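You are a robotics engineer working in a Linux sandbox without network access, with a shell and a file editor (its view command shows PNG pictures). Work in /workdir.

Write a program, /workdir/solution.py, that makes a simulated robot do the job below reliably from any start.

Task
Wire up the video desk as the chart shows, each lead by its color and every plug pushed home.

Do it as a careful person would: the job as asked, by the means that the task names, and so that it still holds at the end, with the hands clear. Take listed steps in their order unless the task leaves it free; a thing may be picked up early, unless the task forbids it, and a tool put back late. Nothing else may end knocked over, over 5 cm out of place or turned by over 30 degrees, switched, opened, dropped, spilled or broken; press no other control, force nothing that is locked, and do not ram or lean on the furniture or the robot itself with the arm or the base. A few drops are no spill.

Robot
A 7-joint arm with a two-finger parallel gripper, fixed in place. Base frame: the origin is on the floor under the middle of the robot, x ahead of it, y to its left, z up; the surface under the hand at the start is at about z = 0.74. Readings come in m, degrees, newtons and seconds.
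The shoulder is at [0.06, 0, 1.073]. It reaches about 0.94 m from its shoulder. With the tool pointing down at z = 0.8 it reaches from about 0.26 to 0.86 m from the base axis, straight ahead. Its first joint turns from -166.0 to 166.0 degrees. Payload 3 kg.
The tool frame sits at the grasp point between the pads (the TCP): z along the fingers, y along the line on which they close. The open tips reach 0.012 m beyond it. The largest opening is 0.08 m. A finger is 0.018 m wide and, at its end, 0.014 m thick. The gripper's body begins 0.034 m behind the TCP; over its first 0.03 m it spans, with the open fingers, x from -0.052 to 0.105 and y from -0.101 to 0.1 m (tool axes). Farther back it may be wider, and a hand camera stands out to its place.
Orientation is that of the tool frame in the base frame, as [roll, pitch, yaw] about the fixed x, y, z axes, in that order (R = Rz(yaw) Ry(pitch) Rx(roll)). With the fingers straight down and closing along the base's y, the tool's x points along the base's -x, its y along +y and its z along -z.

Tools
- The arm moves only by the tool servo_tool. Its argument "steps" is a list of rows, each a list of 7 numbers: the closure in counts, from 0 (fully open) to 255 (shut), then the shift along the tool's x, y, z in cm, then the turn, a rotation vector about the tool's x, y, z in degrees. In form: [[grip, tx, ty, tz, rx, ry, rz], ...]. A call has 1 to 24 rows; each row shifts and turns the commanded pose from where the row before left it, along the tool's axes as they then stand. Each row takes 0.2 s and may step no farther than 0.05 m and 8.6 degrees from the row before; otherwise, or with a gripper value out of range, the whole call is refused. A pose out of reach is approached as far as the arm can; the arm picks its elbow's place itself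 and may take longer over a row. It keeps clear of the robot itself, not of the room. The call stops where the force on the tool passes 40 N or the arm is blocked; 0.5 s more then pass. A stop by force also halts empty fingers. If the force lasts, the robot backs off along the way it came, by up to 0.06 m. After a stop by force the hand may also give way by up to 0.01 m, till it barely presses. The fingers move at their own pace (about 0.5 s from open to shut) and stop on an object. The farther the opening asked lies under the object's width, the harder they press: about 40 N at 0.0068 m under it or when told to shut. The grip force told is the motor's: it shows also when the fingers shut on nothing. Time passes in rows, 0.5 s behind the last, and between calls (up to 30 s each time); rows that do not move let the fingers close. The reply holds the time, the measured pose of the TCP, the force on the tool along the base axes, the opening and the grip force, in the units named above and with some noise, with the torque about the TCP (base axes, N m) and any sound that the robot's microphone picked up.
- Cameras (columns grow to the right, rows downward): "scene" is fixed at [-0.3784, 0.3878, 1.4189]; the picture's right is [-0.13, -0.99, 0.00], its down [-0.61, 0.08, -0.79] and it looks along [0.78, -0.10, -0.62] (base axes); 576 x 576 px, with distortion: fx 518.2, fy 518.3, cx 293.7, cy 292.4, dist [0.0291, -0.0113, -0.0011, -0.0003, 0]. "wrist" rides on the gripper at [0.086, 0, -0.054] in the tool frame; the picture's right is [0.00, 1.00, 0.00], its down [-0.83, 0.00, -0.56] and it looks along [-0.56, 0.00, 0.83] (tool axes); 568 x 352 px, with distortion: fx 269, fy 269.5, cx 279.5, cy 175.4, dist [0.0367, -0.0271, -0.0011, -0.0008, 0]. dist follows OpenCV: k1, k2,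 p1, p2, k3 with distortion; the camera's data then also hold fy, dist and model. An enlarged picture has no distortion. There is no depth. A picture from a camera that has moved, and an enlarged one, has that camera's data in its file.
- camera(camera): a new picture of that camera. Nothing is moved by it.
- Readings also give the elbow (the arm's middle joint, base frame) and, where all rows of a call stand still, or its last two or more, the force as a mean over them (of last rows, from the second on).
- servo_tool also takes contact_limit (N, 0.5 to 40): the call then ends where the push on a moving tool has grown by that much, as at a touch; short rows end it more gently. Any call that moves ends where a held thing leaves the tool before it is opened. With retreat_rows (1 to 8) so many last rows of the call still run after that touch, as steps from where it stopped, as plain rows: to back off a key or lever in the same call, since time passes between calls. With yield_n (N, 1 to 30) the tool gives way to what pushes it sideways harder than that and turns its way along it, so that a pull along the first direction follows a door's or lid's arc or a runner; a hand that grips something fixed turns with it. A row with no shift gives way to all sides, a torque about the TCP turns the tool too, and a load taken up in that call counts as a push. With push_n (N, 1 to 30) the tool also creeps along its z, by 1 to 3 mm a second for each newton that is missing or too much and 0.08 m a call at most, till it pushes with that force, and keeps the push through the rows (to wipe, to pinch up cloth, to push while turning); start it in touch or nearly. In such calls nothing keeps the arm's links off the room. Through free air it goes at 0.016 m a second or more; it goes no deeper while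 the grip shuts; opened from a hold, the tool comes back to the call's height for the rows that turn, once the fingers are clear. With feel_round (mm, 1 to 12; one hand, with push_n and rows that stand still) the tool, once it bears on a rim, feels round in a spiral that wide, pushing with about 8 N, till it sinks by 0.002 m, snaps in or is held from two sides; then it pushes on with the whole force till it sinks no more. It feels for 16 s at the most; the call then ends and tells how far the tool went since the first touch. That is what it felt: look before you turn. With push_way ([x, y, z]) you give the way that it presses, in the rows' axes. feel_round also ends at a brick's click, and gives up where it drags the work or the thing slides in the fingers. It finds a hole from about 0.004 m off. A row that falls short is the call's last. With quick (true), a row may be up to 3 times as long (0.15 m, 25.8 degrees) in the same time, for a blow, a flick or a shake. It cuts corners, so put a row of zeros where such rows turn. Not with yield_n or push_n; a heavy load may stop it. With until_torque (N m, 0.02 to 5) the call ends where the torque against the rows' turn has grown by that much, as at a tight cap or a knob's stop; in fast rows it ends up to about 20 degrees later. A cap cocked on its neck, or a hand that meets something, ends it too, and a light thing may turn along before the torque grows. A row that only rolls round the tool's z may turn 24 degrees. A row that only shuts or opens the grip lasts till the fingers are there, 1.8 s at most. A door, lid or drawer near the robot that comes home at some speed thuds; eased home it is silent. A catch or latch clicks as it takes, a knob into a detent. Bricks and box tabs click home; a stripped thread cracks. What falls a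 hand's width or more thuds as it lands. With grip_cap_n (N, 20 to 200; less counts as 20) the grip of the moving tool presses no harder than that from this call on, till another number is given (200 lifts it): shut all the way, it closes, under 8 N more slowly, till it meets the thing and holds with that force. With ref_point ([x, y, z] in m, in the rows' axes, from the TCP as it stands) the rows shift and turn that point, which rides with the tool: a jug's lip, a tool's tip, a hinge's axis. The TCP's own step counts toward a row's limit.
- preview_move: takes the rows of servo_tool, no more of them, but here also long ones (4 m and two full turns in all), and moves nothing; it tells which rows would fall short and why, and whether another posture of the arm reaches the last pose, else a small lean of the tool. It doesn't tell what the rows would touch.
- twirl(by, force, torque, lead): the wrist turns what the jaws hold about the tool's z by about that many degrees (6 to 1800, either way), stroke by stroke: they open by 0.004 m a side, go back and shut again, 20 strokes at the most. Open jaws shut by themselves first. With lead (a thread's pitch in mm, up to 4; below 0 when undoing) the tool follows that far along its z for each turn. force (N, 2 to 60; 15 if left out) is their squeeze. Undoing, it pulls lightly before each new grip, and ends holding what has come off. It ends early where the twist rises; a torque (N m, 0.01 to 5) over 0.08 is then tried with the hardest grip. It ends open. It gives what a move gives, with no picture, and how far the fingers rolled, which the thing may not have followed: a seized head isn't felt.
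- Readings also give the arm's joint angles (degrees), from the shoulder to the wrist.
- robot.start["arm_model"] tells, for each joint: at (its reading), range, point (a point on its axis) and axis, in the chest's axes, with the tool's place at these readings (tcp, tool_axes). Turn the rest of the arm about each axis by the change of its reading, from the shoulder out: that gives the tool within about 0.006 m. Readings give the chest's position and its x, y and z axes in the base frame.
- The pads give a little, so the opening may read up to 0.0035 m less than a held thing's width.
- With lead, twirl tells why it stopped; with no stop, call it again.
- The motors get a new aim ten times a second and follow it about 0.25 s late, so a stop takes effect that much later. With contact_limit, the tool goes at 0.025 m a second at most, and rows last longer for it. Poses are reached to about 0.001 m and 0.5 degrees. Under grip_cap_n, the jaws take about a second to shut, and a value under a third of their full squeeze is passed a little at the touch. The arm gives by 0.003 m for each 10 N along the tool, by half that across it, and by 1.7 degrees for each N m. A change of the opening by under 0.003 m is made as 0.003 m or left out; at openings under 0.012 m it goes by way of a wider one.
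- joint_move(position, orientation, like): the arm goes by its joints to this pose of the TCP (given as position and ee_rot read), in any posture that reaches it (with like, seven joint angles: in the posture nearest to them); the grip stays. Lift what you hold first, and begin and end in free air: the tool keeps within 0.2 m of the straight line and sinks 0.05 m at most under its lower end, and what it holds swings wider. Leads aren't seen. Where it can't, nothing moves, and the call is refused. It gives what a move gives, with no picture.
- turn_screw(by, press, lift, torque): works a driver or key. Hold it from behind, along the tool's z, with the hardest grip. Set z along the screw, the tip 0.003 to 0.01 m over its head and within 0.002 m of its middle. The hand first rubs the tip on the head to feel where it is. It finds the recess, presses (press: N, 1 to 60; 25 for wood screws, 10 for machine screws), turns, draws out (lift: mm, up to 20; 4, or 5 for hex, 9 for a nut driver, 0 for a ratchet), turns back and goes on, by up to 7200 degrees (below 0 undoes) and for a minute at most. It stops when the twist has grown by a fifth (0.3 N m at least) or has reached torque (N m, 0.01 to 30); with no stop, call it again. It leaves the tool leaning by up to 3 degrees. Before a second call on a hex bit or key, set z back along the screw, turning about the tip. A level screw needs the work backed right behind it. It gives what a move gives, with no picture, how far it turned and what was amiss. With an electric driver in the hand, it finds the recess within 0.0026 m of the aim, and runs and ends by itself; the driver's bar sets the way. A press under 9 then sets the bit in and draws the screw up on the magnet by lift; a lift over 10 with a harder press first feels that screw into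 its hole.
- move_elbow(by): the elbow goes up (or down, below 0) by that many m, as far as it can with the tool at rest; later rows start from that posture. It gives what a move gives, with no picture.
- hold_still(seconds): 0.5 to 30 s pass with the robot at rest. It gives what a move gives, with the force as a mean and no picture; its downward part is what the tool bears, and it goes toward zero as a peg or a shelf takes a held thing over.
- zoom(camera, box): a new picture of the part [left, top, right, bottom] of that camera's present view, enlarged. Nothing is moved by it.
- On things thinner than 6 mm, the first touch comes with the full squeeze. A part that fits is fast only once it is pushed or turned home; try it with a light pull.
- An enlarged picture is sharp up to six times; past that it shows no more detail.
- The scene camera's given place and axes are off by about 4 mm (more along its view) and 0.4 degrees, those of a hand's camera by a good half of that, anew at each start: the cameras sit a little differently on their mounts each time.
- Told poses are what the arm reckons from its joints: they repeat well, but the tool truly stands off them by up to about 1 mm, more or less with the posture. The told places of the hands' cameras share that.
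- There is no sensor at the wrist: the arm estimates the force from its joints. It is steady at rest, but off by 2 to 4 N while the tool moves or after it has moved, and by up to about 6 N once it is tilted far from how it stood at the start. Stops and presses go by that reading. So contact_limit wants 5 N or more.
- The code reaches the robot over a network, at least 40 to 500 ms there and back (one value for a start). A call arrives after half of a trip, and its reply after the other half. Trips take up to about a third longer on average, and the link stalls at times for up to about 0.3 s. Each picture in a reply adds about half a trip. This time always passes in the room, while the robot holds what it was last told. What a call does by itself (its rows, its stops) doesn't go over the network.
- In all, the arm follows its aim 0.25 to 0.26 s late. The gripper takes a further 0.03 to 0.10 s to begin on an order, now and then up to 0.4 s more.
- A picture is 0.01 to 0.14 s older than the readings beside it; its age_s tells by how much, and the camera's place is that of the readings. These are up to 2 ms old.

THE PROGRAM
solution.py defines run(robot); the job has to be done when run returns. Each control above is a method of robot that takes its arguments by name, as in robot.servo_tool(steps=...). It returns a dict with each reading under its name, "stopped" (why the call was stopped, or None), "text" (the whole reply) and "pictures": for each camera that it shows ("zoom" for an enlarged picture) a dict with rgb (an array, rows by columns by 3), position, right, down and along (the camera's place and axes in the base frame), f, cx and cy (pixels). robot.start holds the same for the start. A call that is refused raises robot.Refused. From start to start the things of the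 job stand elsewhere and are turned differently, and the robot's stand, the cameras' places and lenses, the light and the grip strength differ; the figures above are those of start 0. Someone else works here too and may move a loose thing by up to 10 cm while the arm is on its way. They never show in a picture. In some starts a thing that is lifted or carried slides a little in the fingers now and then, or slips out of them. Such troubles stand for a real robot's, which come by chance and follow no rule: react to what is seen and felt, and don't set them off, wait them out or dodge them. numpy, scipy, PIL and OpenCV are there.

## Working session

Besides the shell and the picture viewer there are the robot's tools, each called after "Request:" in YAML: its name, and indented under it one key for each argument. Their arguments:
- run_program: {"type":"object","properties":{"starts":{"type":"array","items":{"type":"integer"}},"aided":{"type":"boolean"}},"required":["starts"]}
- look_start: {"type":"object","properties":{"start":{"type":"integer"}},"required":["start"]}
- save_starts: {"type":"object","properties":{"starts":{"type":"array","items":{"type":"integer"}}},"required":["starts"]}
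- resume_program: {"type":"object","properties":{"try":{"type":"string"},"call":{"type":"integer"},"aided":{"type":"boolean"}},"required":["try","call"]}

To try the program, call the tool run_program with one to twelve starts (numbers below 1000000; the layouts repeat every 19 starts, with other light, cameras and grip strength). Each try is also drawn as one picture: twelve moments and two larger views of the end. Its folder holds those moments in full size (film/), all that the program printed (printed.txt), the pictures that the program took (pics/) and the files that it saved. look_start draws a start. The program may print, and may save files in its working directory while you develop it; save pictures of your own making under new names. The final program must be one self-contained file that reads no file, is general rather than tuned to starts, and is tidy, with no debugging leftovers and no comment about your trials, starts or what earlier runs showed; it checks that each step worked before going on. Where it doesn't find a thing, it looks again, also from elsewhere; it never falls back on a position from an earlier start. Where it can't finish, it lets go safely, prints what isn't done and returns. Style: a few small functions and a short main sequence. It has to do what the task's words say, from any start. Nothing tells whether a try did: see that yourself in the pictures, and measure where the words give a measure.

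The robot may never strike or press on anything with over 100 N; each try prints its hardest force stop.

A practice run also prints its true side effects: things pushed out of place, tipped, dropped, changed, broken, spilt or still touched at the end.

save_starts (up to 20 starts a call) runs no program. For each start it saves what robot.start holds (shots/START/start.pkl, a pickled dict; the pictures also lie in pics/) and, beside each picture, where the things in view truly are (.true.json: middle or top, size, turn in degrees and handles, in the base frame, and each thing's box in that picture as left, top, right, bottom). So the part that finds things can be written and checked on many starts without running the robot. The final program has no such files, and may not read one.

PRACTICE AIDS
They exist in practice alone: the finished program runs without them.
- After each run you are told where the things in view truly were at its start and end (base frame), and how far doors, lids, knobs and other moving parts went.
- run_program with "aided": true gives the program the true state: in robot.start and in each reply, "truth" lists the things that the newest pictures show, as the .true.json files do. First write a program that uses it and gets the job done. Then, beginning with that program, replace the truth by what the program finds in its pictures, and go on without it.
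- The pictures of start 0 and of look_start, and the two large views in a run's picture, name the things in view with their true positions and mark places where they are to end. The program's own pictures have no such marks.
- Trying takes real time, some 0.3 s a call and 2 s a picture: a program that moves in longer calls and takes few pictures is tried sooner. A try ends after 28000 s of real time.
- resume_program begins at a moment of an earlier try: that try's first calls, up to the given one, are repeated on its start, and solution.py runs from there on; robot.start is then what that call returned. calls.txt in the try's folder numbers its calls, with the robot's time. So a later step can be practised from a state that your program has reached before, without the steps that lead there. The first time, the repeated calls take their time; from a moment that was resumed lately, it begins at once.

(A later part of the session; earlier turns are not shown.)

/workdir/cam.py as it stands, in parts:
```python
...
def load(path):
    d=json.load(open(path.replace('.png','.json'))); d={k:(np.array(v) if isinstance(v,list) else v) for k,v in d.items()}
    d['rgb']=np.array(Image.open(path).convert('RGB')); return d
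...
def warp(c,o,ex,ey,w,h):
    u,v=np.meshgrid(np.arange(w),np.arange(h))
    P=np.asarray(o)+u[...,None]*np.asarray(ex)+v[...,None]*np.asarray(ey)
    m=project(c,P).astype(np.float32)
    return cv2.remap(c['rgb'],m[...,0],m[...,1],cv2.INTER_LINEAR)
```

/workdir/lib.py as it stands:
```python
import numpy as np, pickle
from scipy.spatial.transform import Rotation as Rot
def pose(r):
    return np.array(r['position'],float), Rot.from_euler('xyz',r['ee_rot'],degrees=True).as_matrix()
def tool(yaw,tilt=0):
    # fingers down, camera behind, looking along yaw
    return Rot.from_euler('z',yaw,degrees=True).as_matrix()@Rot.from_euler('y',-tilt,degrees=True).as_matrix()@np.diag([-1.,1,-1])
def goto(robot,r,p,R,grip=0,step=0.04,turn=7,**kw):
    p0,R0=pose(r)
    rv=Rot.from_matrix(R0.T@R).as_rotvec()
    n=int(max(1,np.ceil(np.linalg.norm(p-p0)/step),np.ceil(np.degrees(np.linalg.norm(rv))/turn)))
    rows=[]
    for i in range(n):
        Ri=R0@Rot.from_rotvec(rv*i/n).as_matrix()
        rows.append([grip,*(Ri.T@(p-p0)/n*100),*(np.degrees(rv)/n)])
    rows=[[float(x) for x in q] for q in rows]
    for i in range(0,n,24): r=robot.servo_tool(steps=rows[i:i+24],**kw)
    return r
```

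View /workdir/tmp/a.png

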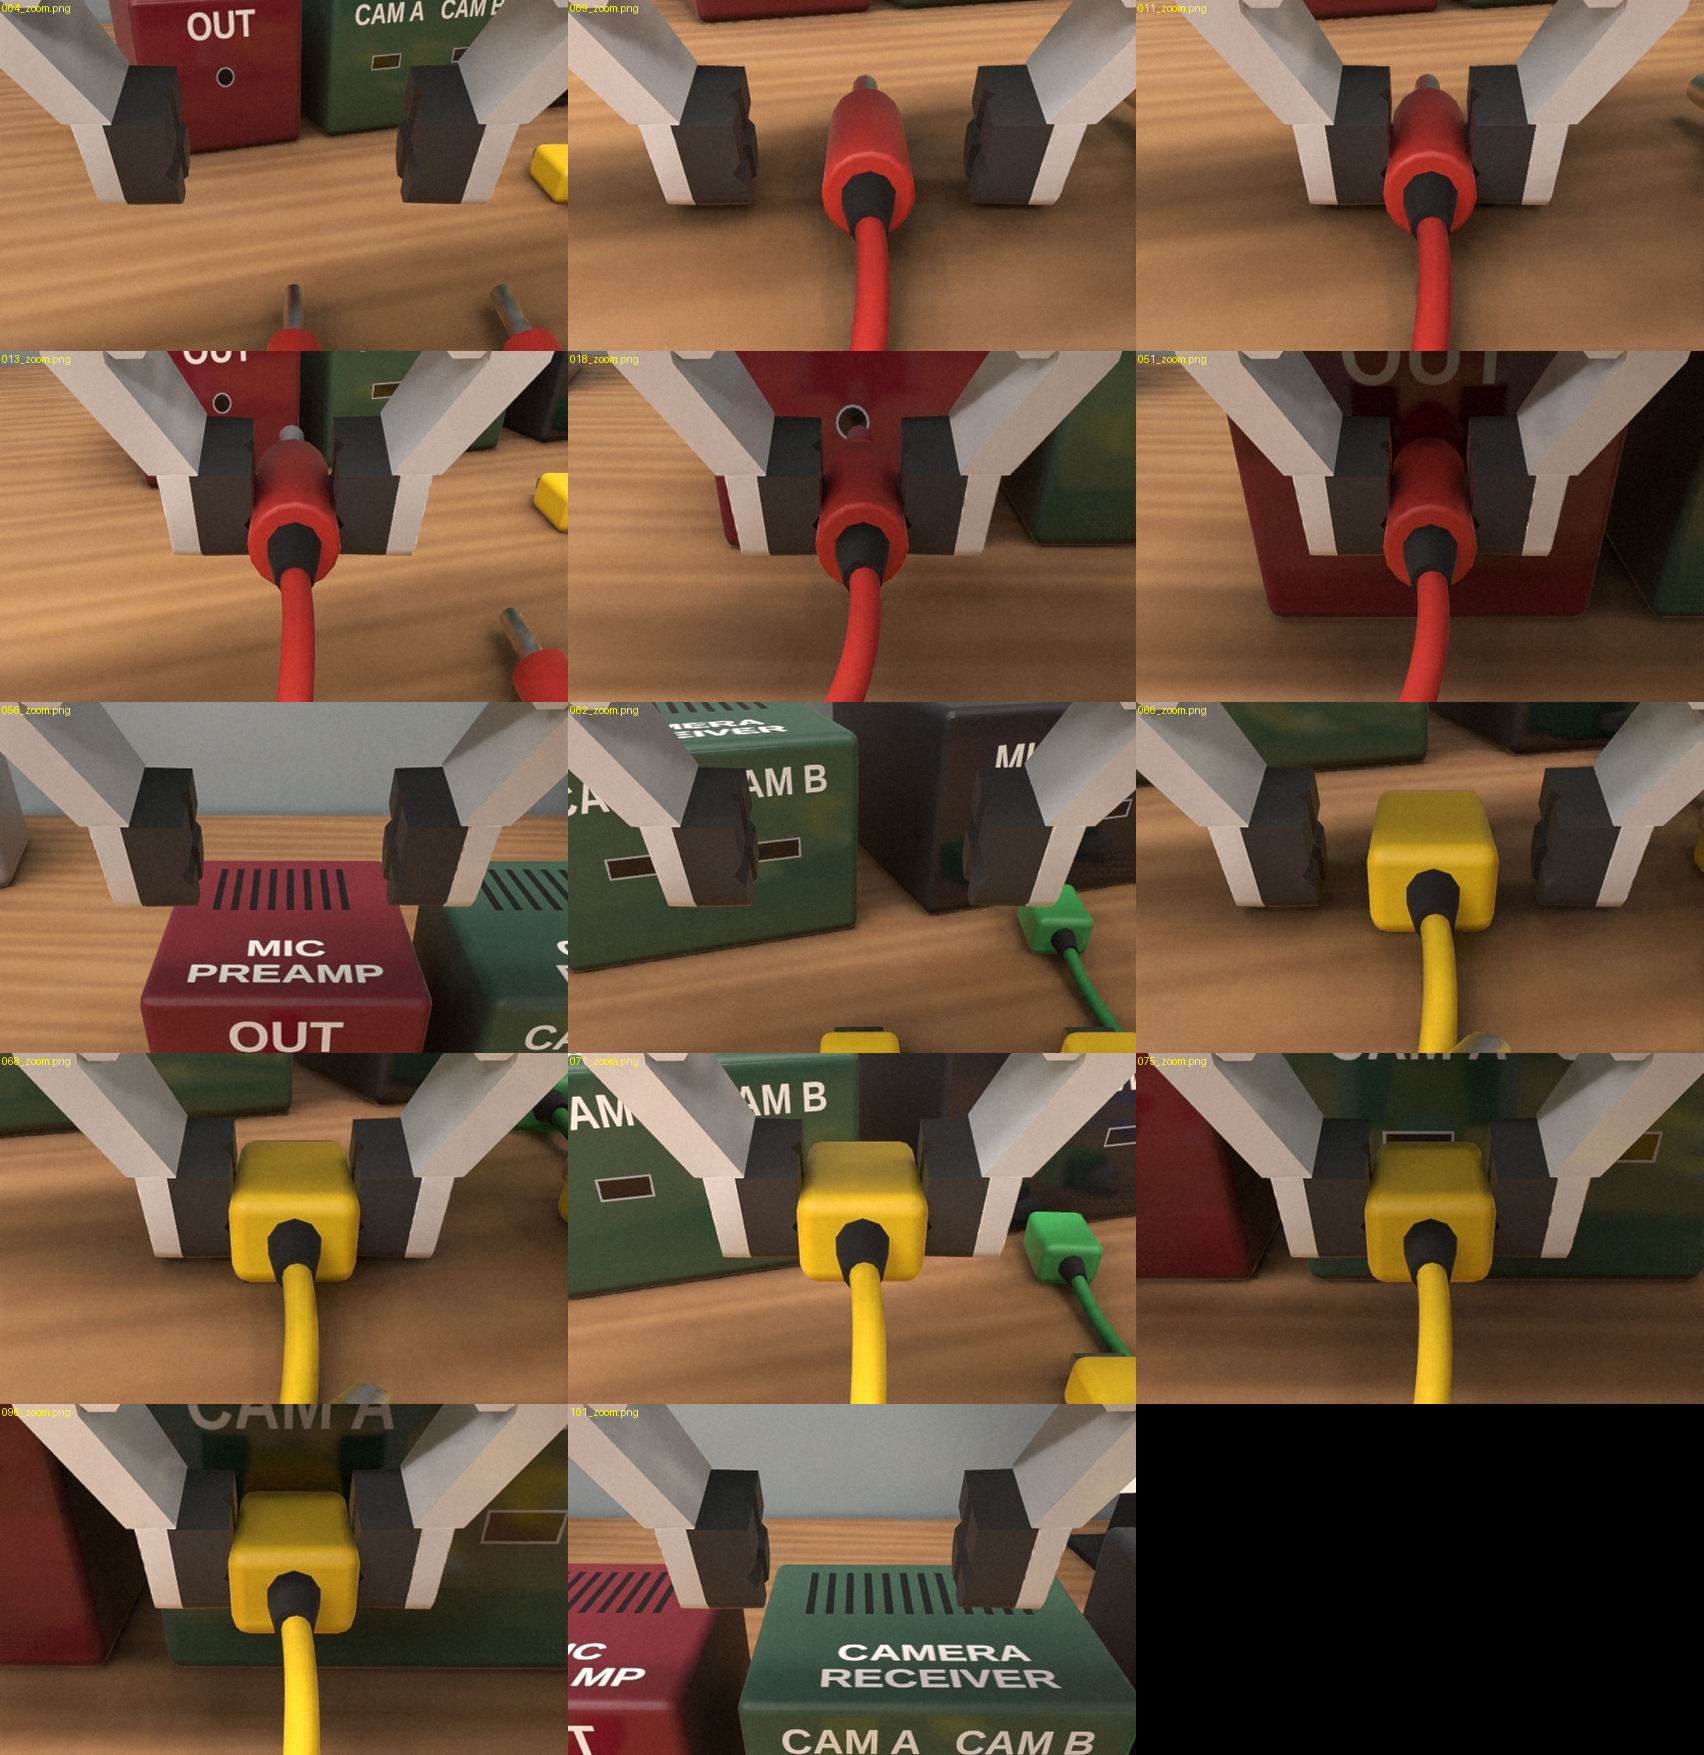

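View /workdir/tmp/b.png

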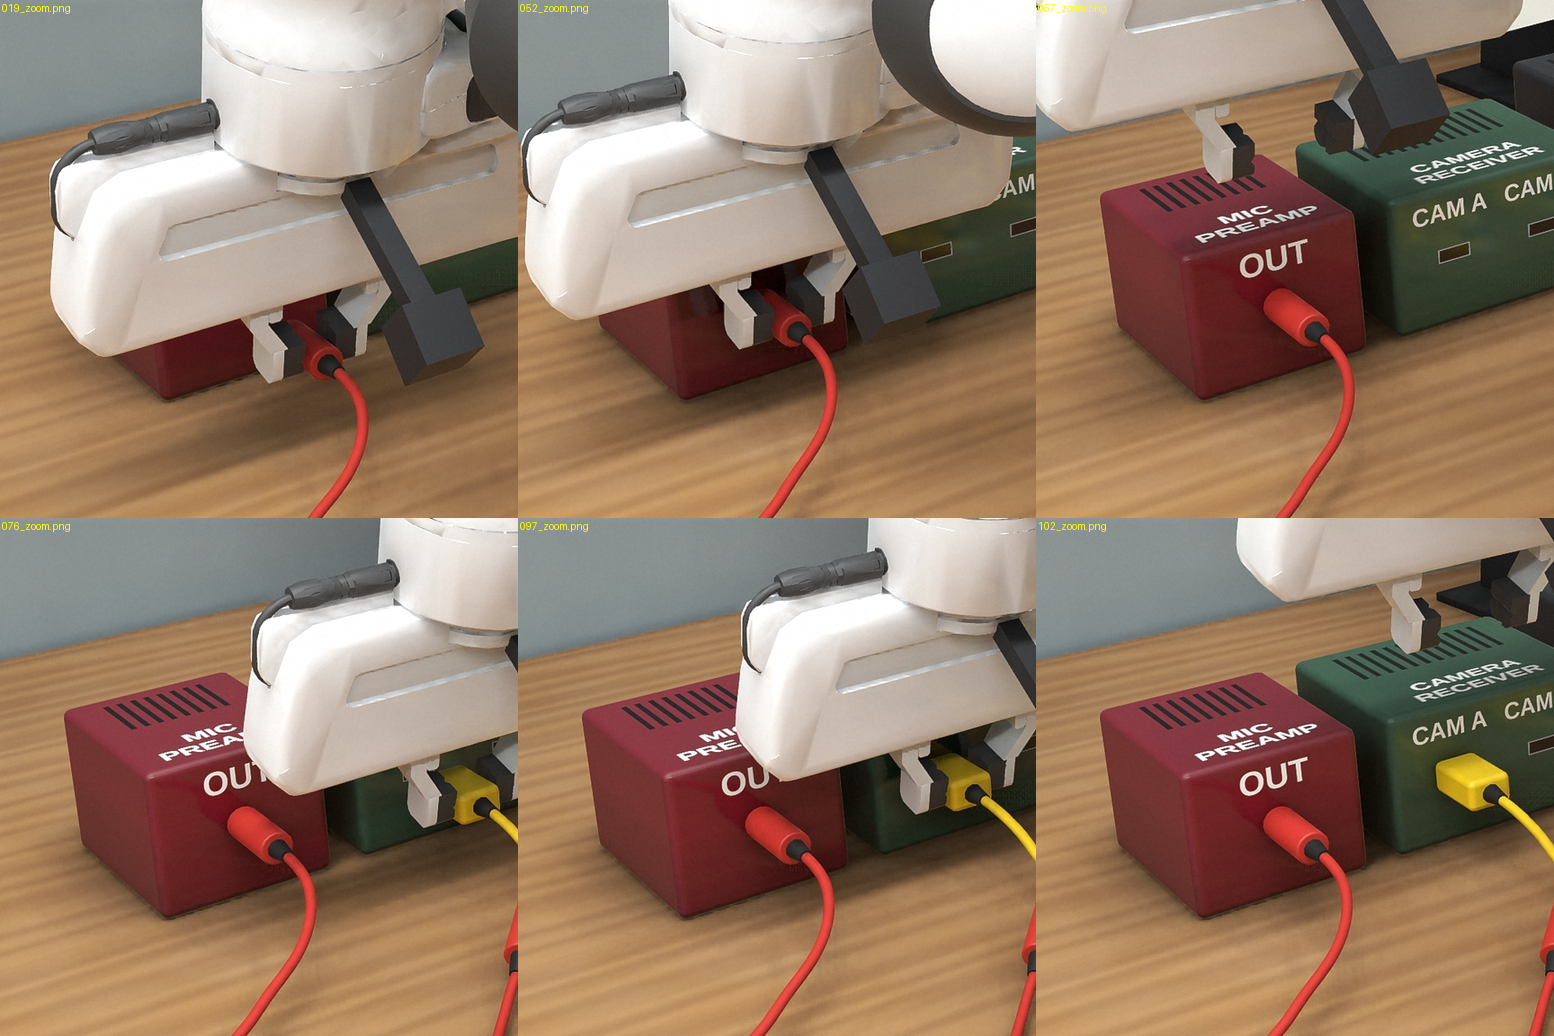

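```bash
cd /workdir; cat >> lib.py <<'EOF'
def show(tag,r): print(tag,r['t'],r['position'],r['ee_rot'],'F',r['contact_force'],'op',r['opening'],r['stopped'],[l for l in r['text'].split('\n') if l.split(':')[0] not in ('t','position','ee_rot','contact_force','torque','opening','grip_force','joint angles','elbow','chest position','chest axes','mean force') and not l.startswith('joints allow')])
def cnt(w): return float(255*(1-w/0.08))
EOF
cat lib.py > solution.py; cat >> solution.py <<'EOF'
def tr(robot,name):
    z=robot.zoom(camera='wrist',box=[140,178,420,352]); print('   ',[(t['centre'],t['yaw'],t['tilt']) for t in z['truth'] if name in t['name'] and 'plug' in t['name']][0])
def run(robot):
    r=robot.start
    for name,c,yaw,L,sy,nose in [('yellow',[0.498,0.095],-19,0.053,0.138,0.009),('red',[0.419,0.256],-20,0.074,0.2241,0.030)]:
        a=np.array([np.cos(np.radians(yaw)),np.sin(np.radians(yaw)),0])
        back=nose+0.020
        p=np.array([*c,0.756])+a*(L/2-back); R=tool(yaw,12); g=cnt(0.04)
        r=goto(robot,r,p+[0,0,0.06],R,g); r=goto(robot,r,p,R,g)
        r=robot.servo_tool(steps=[[255,0,0,0,0,0,0]]); show('grip',r)
        r=goto(robot,r,p+[0,0,0.05],R,255)
        for mode,dy,dz,dyaw,dt in [('p',0,0,0,0),('p',2,0,0,0),('p',3,0,0,0),('p',0,2,0,0),('p',0,-2,0,0),('p',0,-3,0,0),('f',0,0,0,0),('f',3.5,0,0,0),('f',0,3.5,0,0),('f',-3,-3,0,0),('p',0,0,4,0),('p',0,0,0,4),('p',0,0,0,-7)]:
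            R=tool(dyaw,12+dt); off=tool(0,12).T@np.array([back,0,-0.0085])
            p=np.array([0.595-0.008,sy+dy/1000,0.7752+dz/1000])-R@off
            r=goto(robot,r,p-[0.01,0,0],R,255); r=goto(robot,r,p,R,255); r=robot.hold_still(seconds=0.5); r=goto(robot,r,p,R,255)
            print('---',name,mode,dy,dz,dyaw,dt,'home x',round(p[0]+0.008+nose,4)); show('pre',r)
            w=R.T@[1,0,0]
            if mode=='p':
                n=int((nose+0.02)/0.003)
                r=robot.servo_tool(steps=[[255,*map(float,w*0.3),0,0,0]]*n,contact_limit=28)
            else:
                r=robot.servo_tool(steps=[[255,0,0,0,0,0,0]]*4,push_n=26,push_way=[float(x) for x in w],feel_round=5)
            show('in',r); tr(robot,name)
            r=goto(robot,r,pose(r)[0]-[0.004,0,0],pose(r)[1],255); show('tug',r)
            r=goto(robot,r,pose(r)[0]-[nose+0.012,0,0],pose(r)[1],255,step=0.004); show('out',r)
        r=goto(robot,r,np.array([*c,0.80])+a*(L/2-back),tool(yaw,12),255)
        r=goto(robot,r,np.array([*c,0.758])+a*(L/2-back),tool(yaw,12),255)
        r=robot.servo_tool(steps=[[g,0,0,0,0,0,0]]); r=goto(robot,r,pose(r)[0]+[0,0,0.08],pose(r)[1],g)
EOF
```

```text
(no output)
```

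Request:
run_program:
  starts: [9]
  aided: true

```text
start 9: the program ran to its end; ended at 344 s after 224 calls; force stops 0; side effects: none; picture: runs/006_start9/film.png
truly, at the start (base frame, m): red lead middle [0.291, 0.267, 0.743]; red jack plug middle [0.419, 0.256, 0.747], turned -110.0 degrees; red jack plug middle [0.396, 0.194, 0.747], turned -110.0 degrees; yellow lead middle [0.38, 0.1, 0.743]; yellow video plug middle [0.498, 0.095, 0.747], turned -109.0 degrees; yellow video plug middle [0.477, 0.033, 0.747], turned -109.0 degrees; green lead middle [0.444, -0.009, 0.743]; green video plug middle [0.566, -0.009, 0.747], turned -112.0 degrees; green video plug middle [0.54, -0.07, 0.747], turned -112.0 degrees; blue lead middle [0.404, -0.183, 0.743]; blue video plug middle [0.521, -0.168, 0.747], turned -99.0 degrees; blue video plug middle [0.511, -0.233, 0.747], turned -99.0 degrees; white lead middle [0.352, -0.376, 0.743]; white jack plug middle [0.462, -0.31, 0.747], turned -74.0 degrees; white jack plug middle [0.481, -0.374, 0.747], turned -74.0 degrees; orange lead middle [0.315, -0.47, 0.743]
truly, at the end (base frame, m): red lead middle [0.329, 0.24, 0.744]; red jack plug middle [0.438, 0.285, 0.756], turned -71.0 degrees; red jack plug middle [0.434, 0.138, 0.748], turned -132.0 degrees; yellow lead middle [0.382, 0.105, 0.743]; yellow video plug middle [0.499, 0.095, 0.747], turned -111.0 degrees; yellow video plug middle [0.477, 0.033, 0.747], turned -110.0 degrees; green lead middle [0.444, -0.009, 0.743]; green video plug middle [0.566, -0.009, 0.747], turned -112.0 degrees; green video plug middle [0.54, -0.07, 0.747], turned -112.0 degrees; blue lead middle [0.404, -0.183, 0.743]; blue video plug middle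 [0.521, -0.168, 0.747], turned -99.0 degrees; blue video plug middle [0.511, -0.233, 0.747], turned -99.0 degrees; white lead middle [0.352, -0.376, 0.743]; white jack plug middle [0.462, -0.31, 0.747], turned -74.0 degrees; white jack plug middle [0.481, -0.374, 0.747], turned -74.0 degrees; orange lead middle [0.315, -0.47, 0.743]
[-0.5, -1.9, -0.6] op 0.0138 None []
--- red f -3 -3 0 0 home x 0.575
pre 283.8 [0.5373, 0.2212, 0.7807] [-180.0, 11.8, 180.0] F [-1.4, -1.4, -0.6] op 0.0138 None []
in 302.0 [0.5522, 0.227, 0.7822] [-179.7, 11.3, -179.7] F [-8.6, -1.0, -2.8] op 0.0138 None ['the tool went since the first touch: [0.0011, 0.0051, 0.0017]']
    ([0.559, 0.228, 0.777], -86.0, 107)
tug 302.9 [0.5518, 0.2268, 0.785] [179.8, 11.7, -179.8] F [-0.9, -1.5, -0.9] op 0.0138 None []
out 305.7 [0.5102, 0.2266, 0.7846] [179.9, 11.7, -179.8] F [-0.1, -1.8, -0.3] op 0.0138 None []
--- red p 0 0 4 0 home x 0.5751
pre 309.3 [0.5378, 0.2207, 0.7838] [-179.8, 12.0, -176.1] F [-1.3, -1.4, -0.3] op 0.0138 None []
in 312.2 [0.5562, 0.2208, 0.7776] [-179.5, 11.0, -175.5] F [-1.1, -1.0, -0.2] op 0.0138 stopped in row 12: the force on the tool changed by as much as was asked; the commanded pose now lies on the row's line, as far along as the tool got ["stopped in row 12: the force on the tool changed by as much as was asked; the commanded pose now lies on the row's line, as far along as the tool got"]
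    ([0.561, 0.222, 0.772], -80.0, 120)
tug 313.2 [0.5517, 0.2207, 0.7773] [-179.4, 11.0, -175.4] F [-0.1, -2.1, -0.7] op 0.0138 None []
out 316.0 [0.5102, 0.2213, 0.7772] [-179.4, 11.0, -175.5] F [0.3, -1.8, -0.1] op 0.0138 None []
--- red p 0 0 0 4 home x 0.5745
pre 319.5 [0.5363, 0.224, 0.7802] [179.7, 16.1, 179.8] F [-1.5, -1.3, -1.1] op 0.0138 None []
in 323.0 [0.5641, 0.2239, 0.7768] [-179.8, 15.2, -179.5] F [-2.2, -1.8, 2.4] op 0.0141 stopped in row 14: the force on the tool changed by as much as was asked; the commanded pose now lies on the row's line, as far along as the tool got ["stopped in row 14: the force on the tool changed by as much as was asked; the commanded pose now lies on the row's line, as far along as the tool got"]
    ([0.568, 0.224, 0.773], -82.0, 138)
tug 324.0 [0.5612, 0.2236, 0.7766] [-179.9, 15.5, -179.6] F [0.3, -2.8, 3.4] op 0.0141 None []
out 326.8 [0.5186, 0.223, 0.7761] [-179.9, 15.5, -179.5] F [1.7, -1.2, 2.7] op 0.0141 None []
--- red p 0 0 0 -7 home x 0.5764
pre 330.5 [0.5379, 0.2237, 0.7897] [-179.9, 4.8, -179.9] F [-2.0, -2.7, -0.7] op 0.0138 None []
in 334.3 [0.5823, 0.2244, 0.7884] [180.0, 4.7, 179.9] F [-13.3, -3.1, 3.8] op 0.0141 None []
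    ([0.585, 0.225, 0.783], -80.0, 166)
tug 335.3 [0.5824, 0.224, 0.7895] [179.9, 4.6, 179.8] F [-4.4, -2.8, 3.0] op 0.0141 None []
out 338.1 [0.5412, 0.2234, 0.789] [179.9, 4.8, 179.8] F [1.1, -1.0, 2.6] op 0.0141 None []
```

```bash
cd /workdir; cat runs/006_start9/printed.txt | grep -v '^pre' | cut -c1-330
```

```text
grip 4.3 [0.4956, 0.0955, 0.7556] [179.9, 12.3, 161.1] F [0.3, -1.2, -1.4] op 0.0204 None []
--- yellow p 0 0 0 0 home x 0.575
in 12.1 [0.5746, 0.1386, 0.7837] [-179.8, 11.3, -179.8] F [0.2, -2.5, 0.2] op 0.0204 stopped in row 9: the force on the tool changed by as much as was asked; the commanded pose now lies on the row's line, as far along as the tool got ['heard: snap', "stopped in row 9: the force on the tool changed by as much as was asked; the co
    ([0.577, 0.139, 0.776], -90.0, 90)
tug 13.1 [0.5743, 0.1385, 0.7833] [179.7, 12.4, 180.0] F [8.2, -0.9, -3.8] op 0.0204 None []
out 14.9 [0.5497, 0.1388, 0.7844] [-179.8, 11.9, -179.9] F [0.0, -1.5, -0.4] op 0.0204 None ['heard: pop']
--- yellow p 2 0 0 0 home x 0.575
in 21.1 [0.5744, 0.1386, 0.7836] [-179.6, 11.7, -179.8] F [-2.0, -3.2, -1.1] op 0.0204 stopped in row 9: the force on the tool changed by as much as was asked; the commanded pose now lies on the row's line, as far along as the tool got ['heard: snap', "stopped in row 9: the force on the tool changed by as much as was asked; the 
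    ([0.577, 0.139, 0.776], -90.0, 91)
tug 22.0 [0.5743, 0.1387, 0.7834] [-179.9, 12.1, 179.8] F [7.5, -2.6, -4.3] op 0.0204 None []
out 23.8 [0.5509, 0.1398, 0.7835] [-179.9, 12.0, 179.9] F [0.5, -2.0, -1.2] op 0.0204 None ['heard: pop']
--- yellow p 3 0 0 0 home x 0.575
in 29.4 [0.5658, 0.1418, 0.7826] [-179.9, 11.6, -179.4] F [-3.2, -1.5, -0.3] op 0.0204 stopped in row 8: the force on the tool changed by as much as was asked; the commanded pose now lies on the row's line, as far along as the tool got ["stopped in row 8: the force on the tool changed by as much as was asked; the commanded pose 
    ([0.568, 0.143, 0.775], -89.0, 90)
tug 30.4 [0.5626, 0.1409, 0.7846] [179.9, 12.3, -180.0] F [-0.3, -1.6, -1.5] op 0.0204 None []
out 32.2 [0.5414, 0.1411, 0.783] [179.9, 12.2, 180.0] F [-1.2, -1.5, -1.4] op 0.0204 None []
--- yellow p 0 2 0 0 home x 0.575
in 38.5 [0.5745, 0.1384, 0.7848] [179.8, 11.2, 179.9] F [0.2, -1.3, -0.4] op 0.0204 stopped in row 9: the force on the tool changed by as much as was asked; the commanded pose now lies on the row's line, as far along as the tool got ['heard: snap', "stopped in row 9: the force on the tool changed by as much as was asked; the com
    ([0.577, 0.139, 0.777], -90.0, 88)
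tug 39.4 [0.5744, 0.1384, 0.7845] [179.7, 12.0, 179.9] F [9.6, 0.1, -6.3] op 0.0204 None []
out 41.2 [0.5501, 0.1377, 0.7857] [179.8, 11.9, 179.9] F [-0.2, -2.1, -0.9] op 0.0204 None ['heard: pop']
--- yellow p 0 -2 0 0 home x 0.575
in 46.8 [0.5657, 0.1382, 0.7805] [180.0, 11.4, -180.0] F [-0.5, -1.9, -1.7] op 0.0204 stopped in row 7: the force on the tool changed by as much as was asked; the commanded pose now lies on the row's line, as far along as the tool got ["stopped in row 7: the force on the tool changed by as much as was asked; the commanded pose n
    ([0.568, 0.139, 0.773], -90.0, 88)
tug 47.7 [0.5624, 0.1378, 0.7811] [180.0, 12.1, 180.0] F [0.6, -2.0, -0.9] op 0.0204 None []
out 49.5 [0.5414, 0.1381, 0.781] [180.0, 12.1, 180.0] F [0.3, -0.9, -1.9] op 0.0204 None []
--- yellow p 0 -3 0 0 home x 0.575
in 55.2 [0.5658, 0.1379, 0.7799] [-179.9, 11.3, -179.8] F [-0.9, -1.0, -1.6] op 0.0204 stopped in row 8: the force on the tool changed by as much as was asked; the commanded pose now lies on the row's line, as far along as the tool got ["stopped in row 8: the force on the tool changed by as much as was asked; the commanded pose 
    ([0.568, 0.139, 0.772], -90.0, 88)
tug 56.2 [0.5629, 0.1375, 0.7803] [179.7, 11.6, -179.9] F [-0.6, -1.6, -1.6] op 0.0204 None []
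out 58.0 [0.5424, 0.1374, 0.7802] [179.7, 11.6, -179.9] F [0.2, -0.7, -0.4] op 0.0204 None []
--- yellow f 0 0 0 0 home x 0.575
in 66.2 [0.5752, 0.1387, 0.7838] [-179.7, 10.9, 180.0] F [-1.5, -1.2, -0.8] op 0.0204 stopped in row 4: it sank and bears again, or is held from two sides; the commanded pose is now the measured one ['the tool went since the first touch: [0.0066, 0.0003, 0.0003]', 'heard: snap', 'stopped in row 4: it sank and bears again, or is 
    ([0.577, 0.139, 0.776], -90.0, 90)
tug 67.1 [0.5751, 0.1387, 0.7838] [-179.7, 11.0, 180.0] F [7.7, -0.7, -3.8] op 0.0204 None []
out 69.0 [0.551, 0.139, 0.7838] [-179.6, 10.8, -179.9] F [-0.8, -2.0, 0.2] op 0.0204 None ['heard: pop']
--- yellow f 3.5 0 0 0 home x 0.575
in 79.7 [0.575, 0.1385, 0.7847] [-180.0, 11.2, 179.9] F [-2.2, -0.2, 0.5] op 0.0204 stopped in row 4: it sank and bears again, or is held from two sides; the commanded pose is now the measured one ['the tool went since the first touch: [0.009, -0.0033, 0.0017]', 'heard: snap', 'stopped in row 4: it sank and bears again, or is he
    ([0.577, 0.139, 0.777], -90.0, 88)
tug 80.6 [0.575, 0.1384, 0.7847] [179.9, 11.4, 179.8] F [6.0, 0.0, -2.2] op 0.0204 None []
out 82.4 [0.5504, 0.139, 0.7849] [180.0, 11.2, 179.9] F [0.3, -2.6, 0.1] op 0.0204 None ['heard: pop']
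--- yellow f 0 3.5 0 0 home x 0.575
in 91.0 [0.5745, 0.1382, 0.7857] [180.0, 10.8, -179.8] F [-2.0, -1.3, -1.0] op 0.0204 stopped in row 4: it sank and bears again, or is held from two sides; the commanded pose is now the measured one ['the tool went since the first touch: [0.0085, -0.0002, -0.0013]', 'heard: snap', 'stopped in row 4: it sank and bears again, or i
    ([0.577, 0.139, 0.778], -90.0, 85)
tug 92.0 [0.5745, 0.1383, 0.7856] [180.0, 11.0, -179.9] F [8.2, -1.3, -3.6] op 0.0204 None []
out 93.8 [0.5504, 0.1382, 0.7857] [-180.0, 10.6, -179.9] F [0.3, -2.5, -0.6] op 0.0204 None ['heard: pop']
--- yellow f -3 -3 0 0 home x 0.575
in 111.1 [0.5751, 0.1383, 0.7847] [179.9, 10.8, 179.9] F [-0.8, -0.1, -1.8] op 0.0204 stopped in row 4: it sank and bears again, or is held from two sides; the commanded pose is now the measured one ['the tool went since the first touch: [0.0089, 0.0037, 0.0043]', 'heard: snap', 'stopped in row 4: it sank and bears again, or is 
    ([0.577, 0.139, 0.777], -90.0, 87)
tug 112.1 [0.5751, 0.1384, 0.7847] [179.8, 11.0, 179.7] F [9.5, -0.8, -4.3] op 0.0204 None []
out 113.9 [0.5506, 0.1381, 0.7848] [179.9, 10.8, 179.8] F [-0.2, -1.7, -0.6] op 0.0204 None ['heard: pop']
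--- yellow p 0 0 4 0 home x 0.5751
in 120.0 [0.5747, 0.1368, 0.7839] [179.7, 12.4, -176.2] F [-1.7, -1.8, -0.4] op 0.0204 stopped in row 9: the force on the tool changed by as much as was asked; the commanded pose now lies on the row's line, as far along as the tool got ['heard: snap', "stopped in row 9: the force on the tool changed by as much as was asked; the 
    ([0.577, 0.138, 0.776], -86.0, 90)
tug 121.0 [0.5747, 0.1368, 0.7839] [179.6, 12.6, -176.3] F [7.2, -0.6, -3.1] op 0.0204 None []
out 122.8 [0.5501, 0.1363, 0.7843] [179.7, 12.4, -176.2] F [-0.5, -2.6, 0.3] op 0.0204 None ['heard: pop']
--- yellow p 0 0 0 4 home x 0.5745
in 129.2 [0.5745, 0.1385, 0.7821] [-179.8, 15.5, -179.8] F [-2.4, -0.6, -0.9] op 0.0204 stopped in row 9: the force on the tool changed by as much as was asked; the commanded pose now lies on the row's line, as far along as the tool got ['heard: snap', "stopped in row 9: the force on the tool changed by as much as was asked; the
    ([0.577, 0.139, 0.775], -90.0, 94)
tug 130.1 [0.5744, 0.1385, 0.7818] [-179.8, 16.1, -179.8] F [6.1, 0.9, -4.3] op 0.0204 None []
out 131.9 [0.5498, 0.1388, 0.7816] [-179.8, 16.2, -179.8] F [-0.2, -2.1, -1.0] op 0.0204 None ['heard: pop']
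--- yellow p 0 0 0 -7 home x 0.5763
in 138.3 [0.5752, 0.1385, 0.7858] [-179.8, 4.4, -179.9] F [-4.8, 0.5, -1.3] op 0.0204 stopped in row 9: the force on the tool changed by as much as was asked; the commanded pose now lies on the row's line, as far along as the tool got ["stopped in row 9: the force on the tool changed by as much as was asked; the commanded pose n
    ([0.576, 0.139, 0.778], -90.0, 85)
tug 139.3 [0.5751, 0.1385, 0.7855] [180.0, 5.0, -179.9] F [8.8, 2.3, -6.8] op 0.0204 None []
out 141.1 [0.5506, 0.1381, 0.7866] [179.8, 4.8, -179.9] F [-0.7, -2.0, 0.2] op 0.0204 None []
grip 148.9 [0.4063, 0.2603, 0.7556] [-180.0, 12.0, 160.0] F [0.1, -1.1, -1.0] op 0.0135 None []
--- red p 0 0 0 0 home x 0.575
in 158.5 [0.5743, 0.2243, 0.7836] [-179.8, 11.9, -179.8] F [-1.0, -0.6, -0.9] op 0.0135 stopped in row 16: the force on the tool changed by as much as was asked; the commanded pose now lies on the row's line, as far along as the tool got ['heard: snap', "stopped in row 16: the force on the tool changed by as much as was asked; t
    ([0.588, 0.225, 0.776], -90.0, 91)
tug 159.4 [0.5742, 0.2242, 0.7836] [179.6, 12.2, -179.9] F [8.0, 0.5, -4.5] op 0.0135 None []
out 162.2 [0.5292, 0.2237, 0.784] [179.8, 12.3, -179.9] F [-0.5, -0.8, -1.2] op 0.0135 None ['heard: pop']
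--- red p 2 0 0 0 home x 0.575
in 169.9 [0.5752, 0.2247, 0.7838] [179.8, 11.6, 179.5] F [-4.8, -3.6, 0.8] op 0.0138 stopped in row 16: the force on the tool changed by as much as was asked; the commanded pose now lies on the row's line, as far along as the tool got ['heard: snap', "stopped in row 16: the force on the tool changed by as much as was asked; the 
    ([0.588, 0.225, 0.776], -90.0, 91)
tug 170.9 [0.5751, 0.2247, 0.7838] [179.7, 12.2, 179.4] F [7.3, -3.4, -3.9] op 0.0138 None []
out 173.7 [0.5301, 0.2265, 0.7847] [179.7, 12.3, 179.8] F [-0.2, -0.8, -0.2] op 0.0138 None ['heard: pop']
--- red p 3 0 0 0 home x 0.575
in 181.5 [0.5766, 0.2246, 0.7835] [179.9, 11.4, 179.8] F [-4.3, -4.4, 0.0] op 0.0138 stopped in row 16: the force on the tool changed by as much as was asked; the commanded pose now lies on the row's line, as far along as the tool got ['heard: snap', "stopped in row 16: the force on the tool changed by as much as was asked; the 
    ([0.588, 0.225, 0.776], -90.0, 91)
tug 182.4 [0.5765, 0.2246, 0.7835] [179.8, 12.1, 179.6] F [8.2, -5.1, -1.9] op 0.0138 None []
out 185.2 [0.5309, 0.2263, 0.7842] [179.9, 12.2, 179.8] F [-1.9, -2.3, 0.7] op 0.0138 None ['heard: pop']
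--- red p 0 2 0 0 home x 0.575
in 192.6 [0.5767, 0.2242, 0.7844] [180.0, 11.3, 180.0] F [-23.7, -2.8, 3.7] op 0.0138 None ['heard: snap']
    ([0.588, 0.225, 0.776], -90.0, 90)
tug 193.6 [0.5767, 0.2242, 0.7843] [179.9, 11.5, 180.0] F [-11.4, -0.8, 0.6] op 0.0138 None []
out 196.4 [0.5391, 0.224, 0.7865] [179.8, 11.8, 179.9] F [0.4, -1.4, -2.0] op 0.0138 None ['heard: pop']
--- red p 0 -2 0 0 home x 0.575
in 202.2 [0.5466, 0.2245, 0.7806] [-179.9, 11.7, -179.8] F [-2.5, -1.1, 0.6] op 0.0138 stopped in row 8: the force on the tool changed by as much as was asked; the commanded pose now lies on the row's line, as far along as the tool got ["stopped in row 8: the force on the tool changed by as much as was asked; the commanded pose 
    ([0.558, 0.225, 0.772], -90.0, 89)
tug 203.2 [0.5431, 0.2237, 0.7818] [-179.9, 11.7, -179.9] F [-1.2, -1.0, -1.8] op 0.0138 None []
out 206.0 [0.5015, 0.2241, 0.7816] [-179.9, 11.7, -179.8] F [0.0, -1.5, -0.2] op 0.0138 None []
--- red p 0 -3 0 0 home x 0.575
in 211.9 [0.5478, 0.2238, 0.779] [-179.5, 11.5, -179.6] F [-1.8, -1.5, -1.7] op 0.0138 stopped in row 9: the force on the tool changed by as much as was asked; the commanded pose now lies on the row's line, as far along as the tool got ["stopped in row 9: the force on the tool changed by as much as was asked; the commanded pose 
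    ([0.557, 0.225, 0.772], -89.0, 94)
tug 212.9 [0.5438, 0.2237, 0.7806] [-179.8, 11.8, -179.6] F [-1.1, -2.1, 0.0] op 0.0138 None []
out 215.7 [0.5015, 0.2236, 0.7806] [-179.8, 11.8, -179.7] F [0.1, -1.2, -1.1] op 0.0138 None []
--- red f 0 0 0 0 home x 0.575
in 225.2 [0.5802, 0.2243, 0.7835] [-179.3, 6.6, -179.9] F [-3.4, -1.6, -1.3] op 0.0138 stopped in row 4: it sank and bears again, or is held from two sides; the commanded pose is now the measured one ['the tool went since the first touch: [0.0296, -0.0003, 0.0015]', 'heard: snap', 'stopped in row 4: it sank and bears again, or i
    ([0.588, 0.225, 0.776], -90.0, 90)
tug 226.1 [0.5801, 0.2244, 0.7834] [-179.3, 6.8, -179.9] F [7.9, -1.6, -4.0] op 0.0138 None []
out 228.9 [0.5341, 0.2242, 0.7835] [-179.2, 6.7, -179.8] F [-0.6, -2.1, 0.0] op 0.0138 None ['heard: pop']
--- red f 3.5 0 0 0 home x 0.575
in 250.8 [0.5509, 0.2325, 0.7868] [-179.9, 11.3, -179.9] F [-9.6, -1.1, -2.9] op 0.0138 None ['the tool went since the first touch: [0.0012, 0.0043, 0.003]']
    ([0.559, 0.233, 0.781], -88.0, 102)
tug 251.8 [0.5502, 0.233, 0.7893] [-180.0, 11.7, -179.9] F [-0.7, -2.1, -0.6] op 0.0138 None []
out 254.7 [0.5087, 0.2334, 0.7894] [-180.0, 11.7, -179.9] F [-1.3, -2.0, -0.9] op 0.0138 None []
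--- red f 0 3.5 0 0 home x 0.575
in 276.4 [0.5509, 0.2216, 0.7918] [-179.9, 11.7, -180.0] F [-9.6, 0.9, -0.2] op 0.0138 None ['the tool went since the first touch: [0.0, -0.0026, 0.0048]']
    ([0.559, 0.222, 0.786], -87.0, 103)
tug 277.3 [0.5503, 0.2203, 0.7926] [-179.9, 11.7, -180.0] F [-1.2, -1.6, -0.8] op 0.0138 None []
out 280.1 [0.5087, 0.2203, 0.7927] [180.0, 11.9, 179.5] F [-0.5, -1.9, -0.6] op 0.0138 None []
--- red f -3 -3 0 0 home x 0.575
in 302.0 [0.5522, 0.227, 0.7822] [-179.7, 11.3, -179.7] F [-8.6, -1.0, -2.8] op 0.0138 None ['the tool went since the first touch: [0.0011, 0.0051, 0.0017]']
    ([0.559, 0.228, 0.777], -86.0, 107)
tug 302.9 [0.5518, 0.2268, 0.785] [179.8, 11.7, -179.8] F [-0.9, -1.5, -0.9] op 0.0138 None []
out 305.7 [0.5102, 0.2266, 0.7846] [179.9, 11.7, -179.8] F [-0.1, -1.8, -0.3] op 0.0138 None []
--- red p 0 0 4 0 home x 0.5751
in 312.2 [0.5562, 0.2208, 0.7776] [-179.5, 11.0, -175.5] F [-1.1, -1.0, -0.2] op 0.0138 stopped in row 12: the force on the tool changed by as much as was asked; the commanded pose now lies on the row's line, as far along as the tool got ["stopped in row 12: the force on the tool changed by as much as was asked; the commanded po
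    ([0.561, 0.222, 0.772], -80.0, 120)
tug 313.2 [0.5517, 0.2207, 0.7773] [-179.4, 11.0, -175.4] F [-0.1, -2.1, -0.7] op 0.0138 None []
out 316.0 [0.5102, 0.2213, 0.7772] [-179.4, 11.0, -175.5] F [0.3, -1.8, -0.1] op 0.0138 None []
--- red p 0 0 0 4 home x 0.5745
in 323.0 [0.5641, 0.2239, 0.7768] [-179.8, 15.2, -179.5] F [-2.2, -1.8, 2.4] op 0.0141 stopped in row 14: the force on the tool changed by as much as was asked; the commanded pose now lies on the row's line, as far along as the tool got ["stopped in row 14: the force on the tool changed by as much as was asked; the commanded pos
    ([0.568, 0.224, 0.773], -82.0, 138)
tug 324.0 [0.5612, 0.2236, 0.7766] [-179.9, 15.5, -179.6] F [0.3, -2.8, 3.4] op 0.0141 None []
out 326.8 [0.5186, 0.223, 0.7761] [-179.9, 15.5, -179.5] F [1.7, -1.2, 2.7] op 0.0141 None []
--- red p 0 0 0 -7 home x 0.5764
in 334.3 [0.5823, 0.2244, 0.7884] [180.0, 4.7, 179.9] F [-13.3, -3.1, 3.8] op 0.0141 None []
    ([0.585, 0.225, 0.783], -80.0, 166)
tug 335.3 [0.5824, 0.224, 0.7895] [179.9, 4.6, 179.8] F [-4.4, -2.8, 3.0] op 0.0141 None []
out 338.1 [0.5412, 0.2234, 0.789] [179.9, 4.8, 179.8] F [1.1, -1.0, 2.6] op 0.0141 None []
```

```bash
cd /workdir; cat > tmp/row.py <<'EOF'
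import sys; sys.path.insert(0,'.')
from cam import *
import time
DEV=[('maroon',0.345,0.08,0.10),('green',0.235,0.11,0.10),('black',0,0.30,0.14),('grey',-0.22,0.09,0.10),('navy',-0.335,0.11,0.10)]
def paint(rgb):
    c=np.log(cv2.GaussianBlur(rgb,(0,0),1).astype(np.float32)+8); a=c[...,0]-c[...,1]; b=c[...,2]-c[...,1]; l=np.exp(c.max(-1))
    plain=(abs(a)<0.25)&(abs(b)<0.25)&(l>9)
    return dict(maroon=(a>0.65)&(b>-0.05),green=(a<-0.2)&(b<-0.12),navy=(b>0.3)&(a<0),black=plain&(l<75),grey=plain&(l<140)&(l>40))
def find(pics):
    s=0.005;n=440; o=np.array([-1.1,-1.1,0.78])
    maps={}
    for p in pics:
        im=warp(p,o,[s,0,0],[0,s,0],n,n)
        for k,m in paint(im).items(): maps[k]=np.maximum(maps.get(k,0),cv2.blur(m.astype(np.float32),(13,13)))
    best=(0,)
    g=o[0]+s*np.arange(n); X,Y=np.meshgrid(g,g)
    for yaw in np.radians(np.arange(-180,180,1.5)):
        c,sn=np.cos(yaw),np.sin(yaw); sc=0
        for k,y,w,d in DEV:
            ys=[y] if w<0.2 else [-0.11,0,0.11]
            for y in ys:
                dx,dy=(c*d/2-sn*y)/s,(sn*d/2+c*y)/s
                sc=sc+cv2.warpAffine(maps[k],np.array([[1,0,-dx],[0,1,-dy]]),(n,n))*(1 if k in('maroon','green','navy') else 0.3)
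        sc=cv2.GaussianBlur(sc,(0,0),3)*(X*c+Y*sn>0.3)
        i=np.unravel_index(sc.argmax(),sc.shape)
        if sc[i]>best[0]: best=(sc[i],X[i],Y[i],yaw)
    return best
if __name__=='__main__':
    ims=[]
    for i in range(19):
        d=pickle.load(open(f'shots/{i}/start.pkl','rb')); t=time.time()
        sc,x,y,yaw=find(list(d['pictures'].values())); print(i,np.round([sc,x,y,np.degrees(yaw),time.time()-t],3), 'dist',np.round([np.hypot(x-np.sin(yaw)*v,y+np.cos(yaw)*v) for v in (0.345,0,-0.36)],2))
        c,s=np.cos(yaw),np.sin(yaw)
        im=warp(d['pictures']['scene'],[x+c*0.2-s*0.6,y+s*0.2+c*0.6,0.74],[s*.003,-c*.003,0],[-c*.003,-s*.003,0],400,230).copy()
        for k,v,w,dd in DEV: cv2.rectangle(im,(int((0.6-v-w/2)/.003),int((0.2-dd)/.003)),(int((0.6-v+w/2)/.003),int(0.2/.003)),(255,255,0))
        ims.append(im)
    ims.append(ims[0]*0)
    Image.fromarray(np.vstack([np.hstack(ims[4*r:4*r+4]) for r in range(5)])).save('tmp/top.png')
EOF
python3 tmp/row.py
```

```text
0 [ 3.036  0.535  0.42  45.     1.269] dist [0.72 0.68 0.81]
1 [ 3.089  0.735 -0.11   0.     1.263] dist [0.77 0.74 0.87]
2 [ 3.083  0.55   0.455 45.     1.175] dist [0.76 0.71 0.83]
3 [ 2.8   0.51  0.46 42.    1.22] dist [0.77 0.69 0.78]
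4 [ 3.379  0.68   0.43  45.     1.233] dist [0.8  0.8  0.95]
5 [ 3.196  0.68   0.43  45.     1.153] dist [0.8  0.8  0.95]
6 [ 3.275  0.57   0.445 43.5    1.145] dist [0.77 0.72 0.84]
7 [ 3.495  0.535  0.42  43.5    1.211] dist [0.73 0.68 0.8 ]
8 [ 2.657  0.59   0.45  46.5    1.253] dist [0.77 0.74 0.87]
9 [ 3.181  0.6   -0.12  -7.5    1.212] dist [0.68 0.61 0.73]
10 [ 3.163  0.655  0.44  45.     1.118] dist [0.8  0.79 0.93]
11 [ 3.046  0.455  0.57  43.5    1.072] dist [0.85 0.73 0.77]
12 [ 3.502  0.63  -0.11   0.     1.088] dist [0.67 0.64 0.79]
13 [  3.287   0.365  -0.55  -48.      1.084] dist [0.7  0.66 0.8 ]
14 [ 3.116  0.545  0.385 39.     1.119] dist [0.73 0.67 0.78]
15 [ 2.995  0.645  0.39  40.5    1.215] dist [0.78 0.75 0.89]
16 [ 2.359  0.51   0.375 43.5    1.231] dist [0.68 0.63 0.77]
17 [ 2.777  0.625  0.385 34.5    1.203] dist [0.8  0.73 0.83]
18 [ 3.006  0.635  0.395 45.     1.176] dist [0.75 0.75 0.9 ]
```

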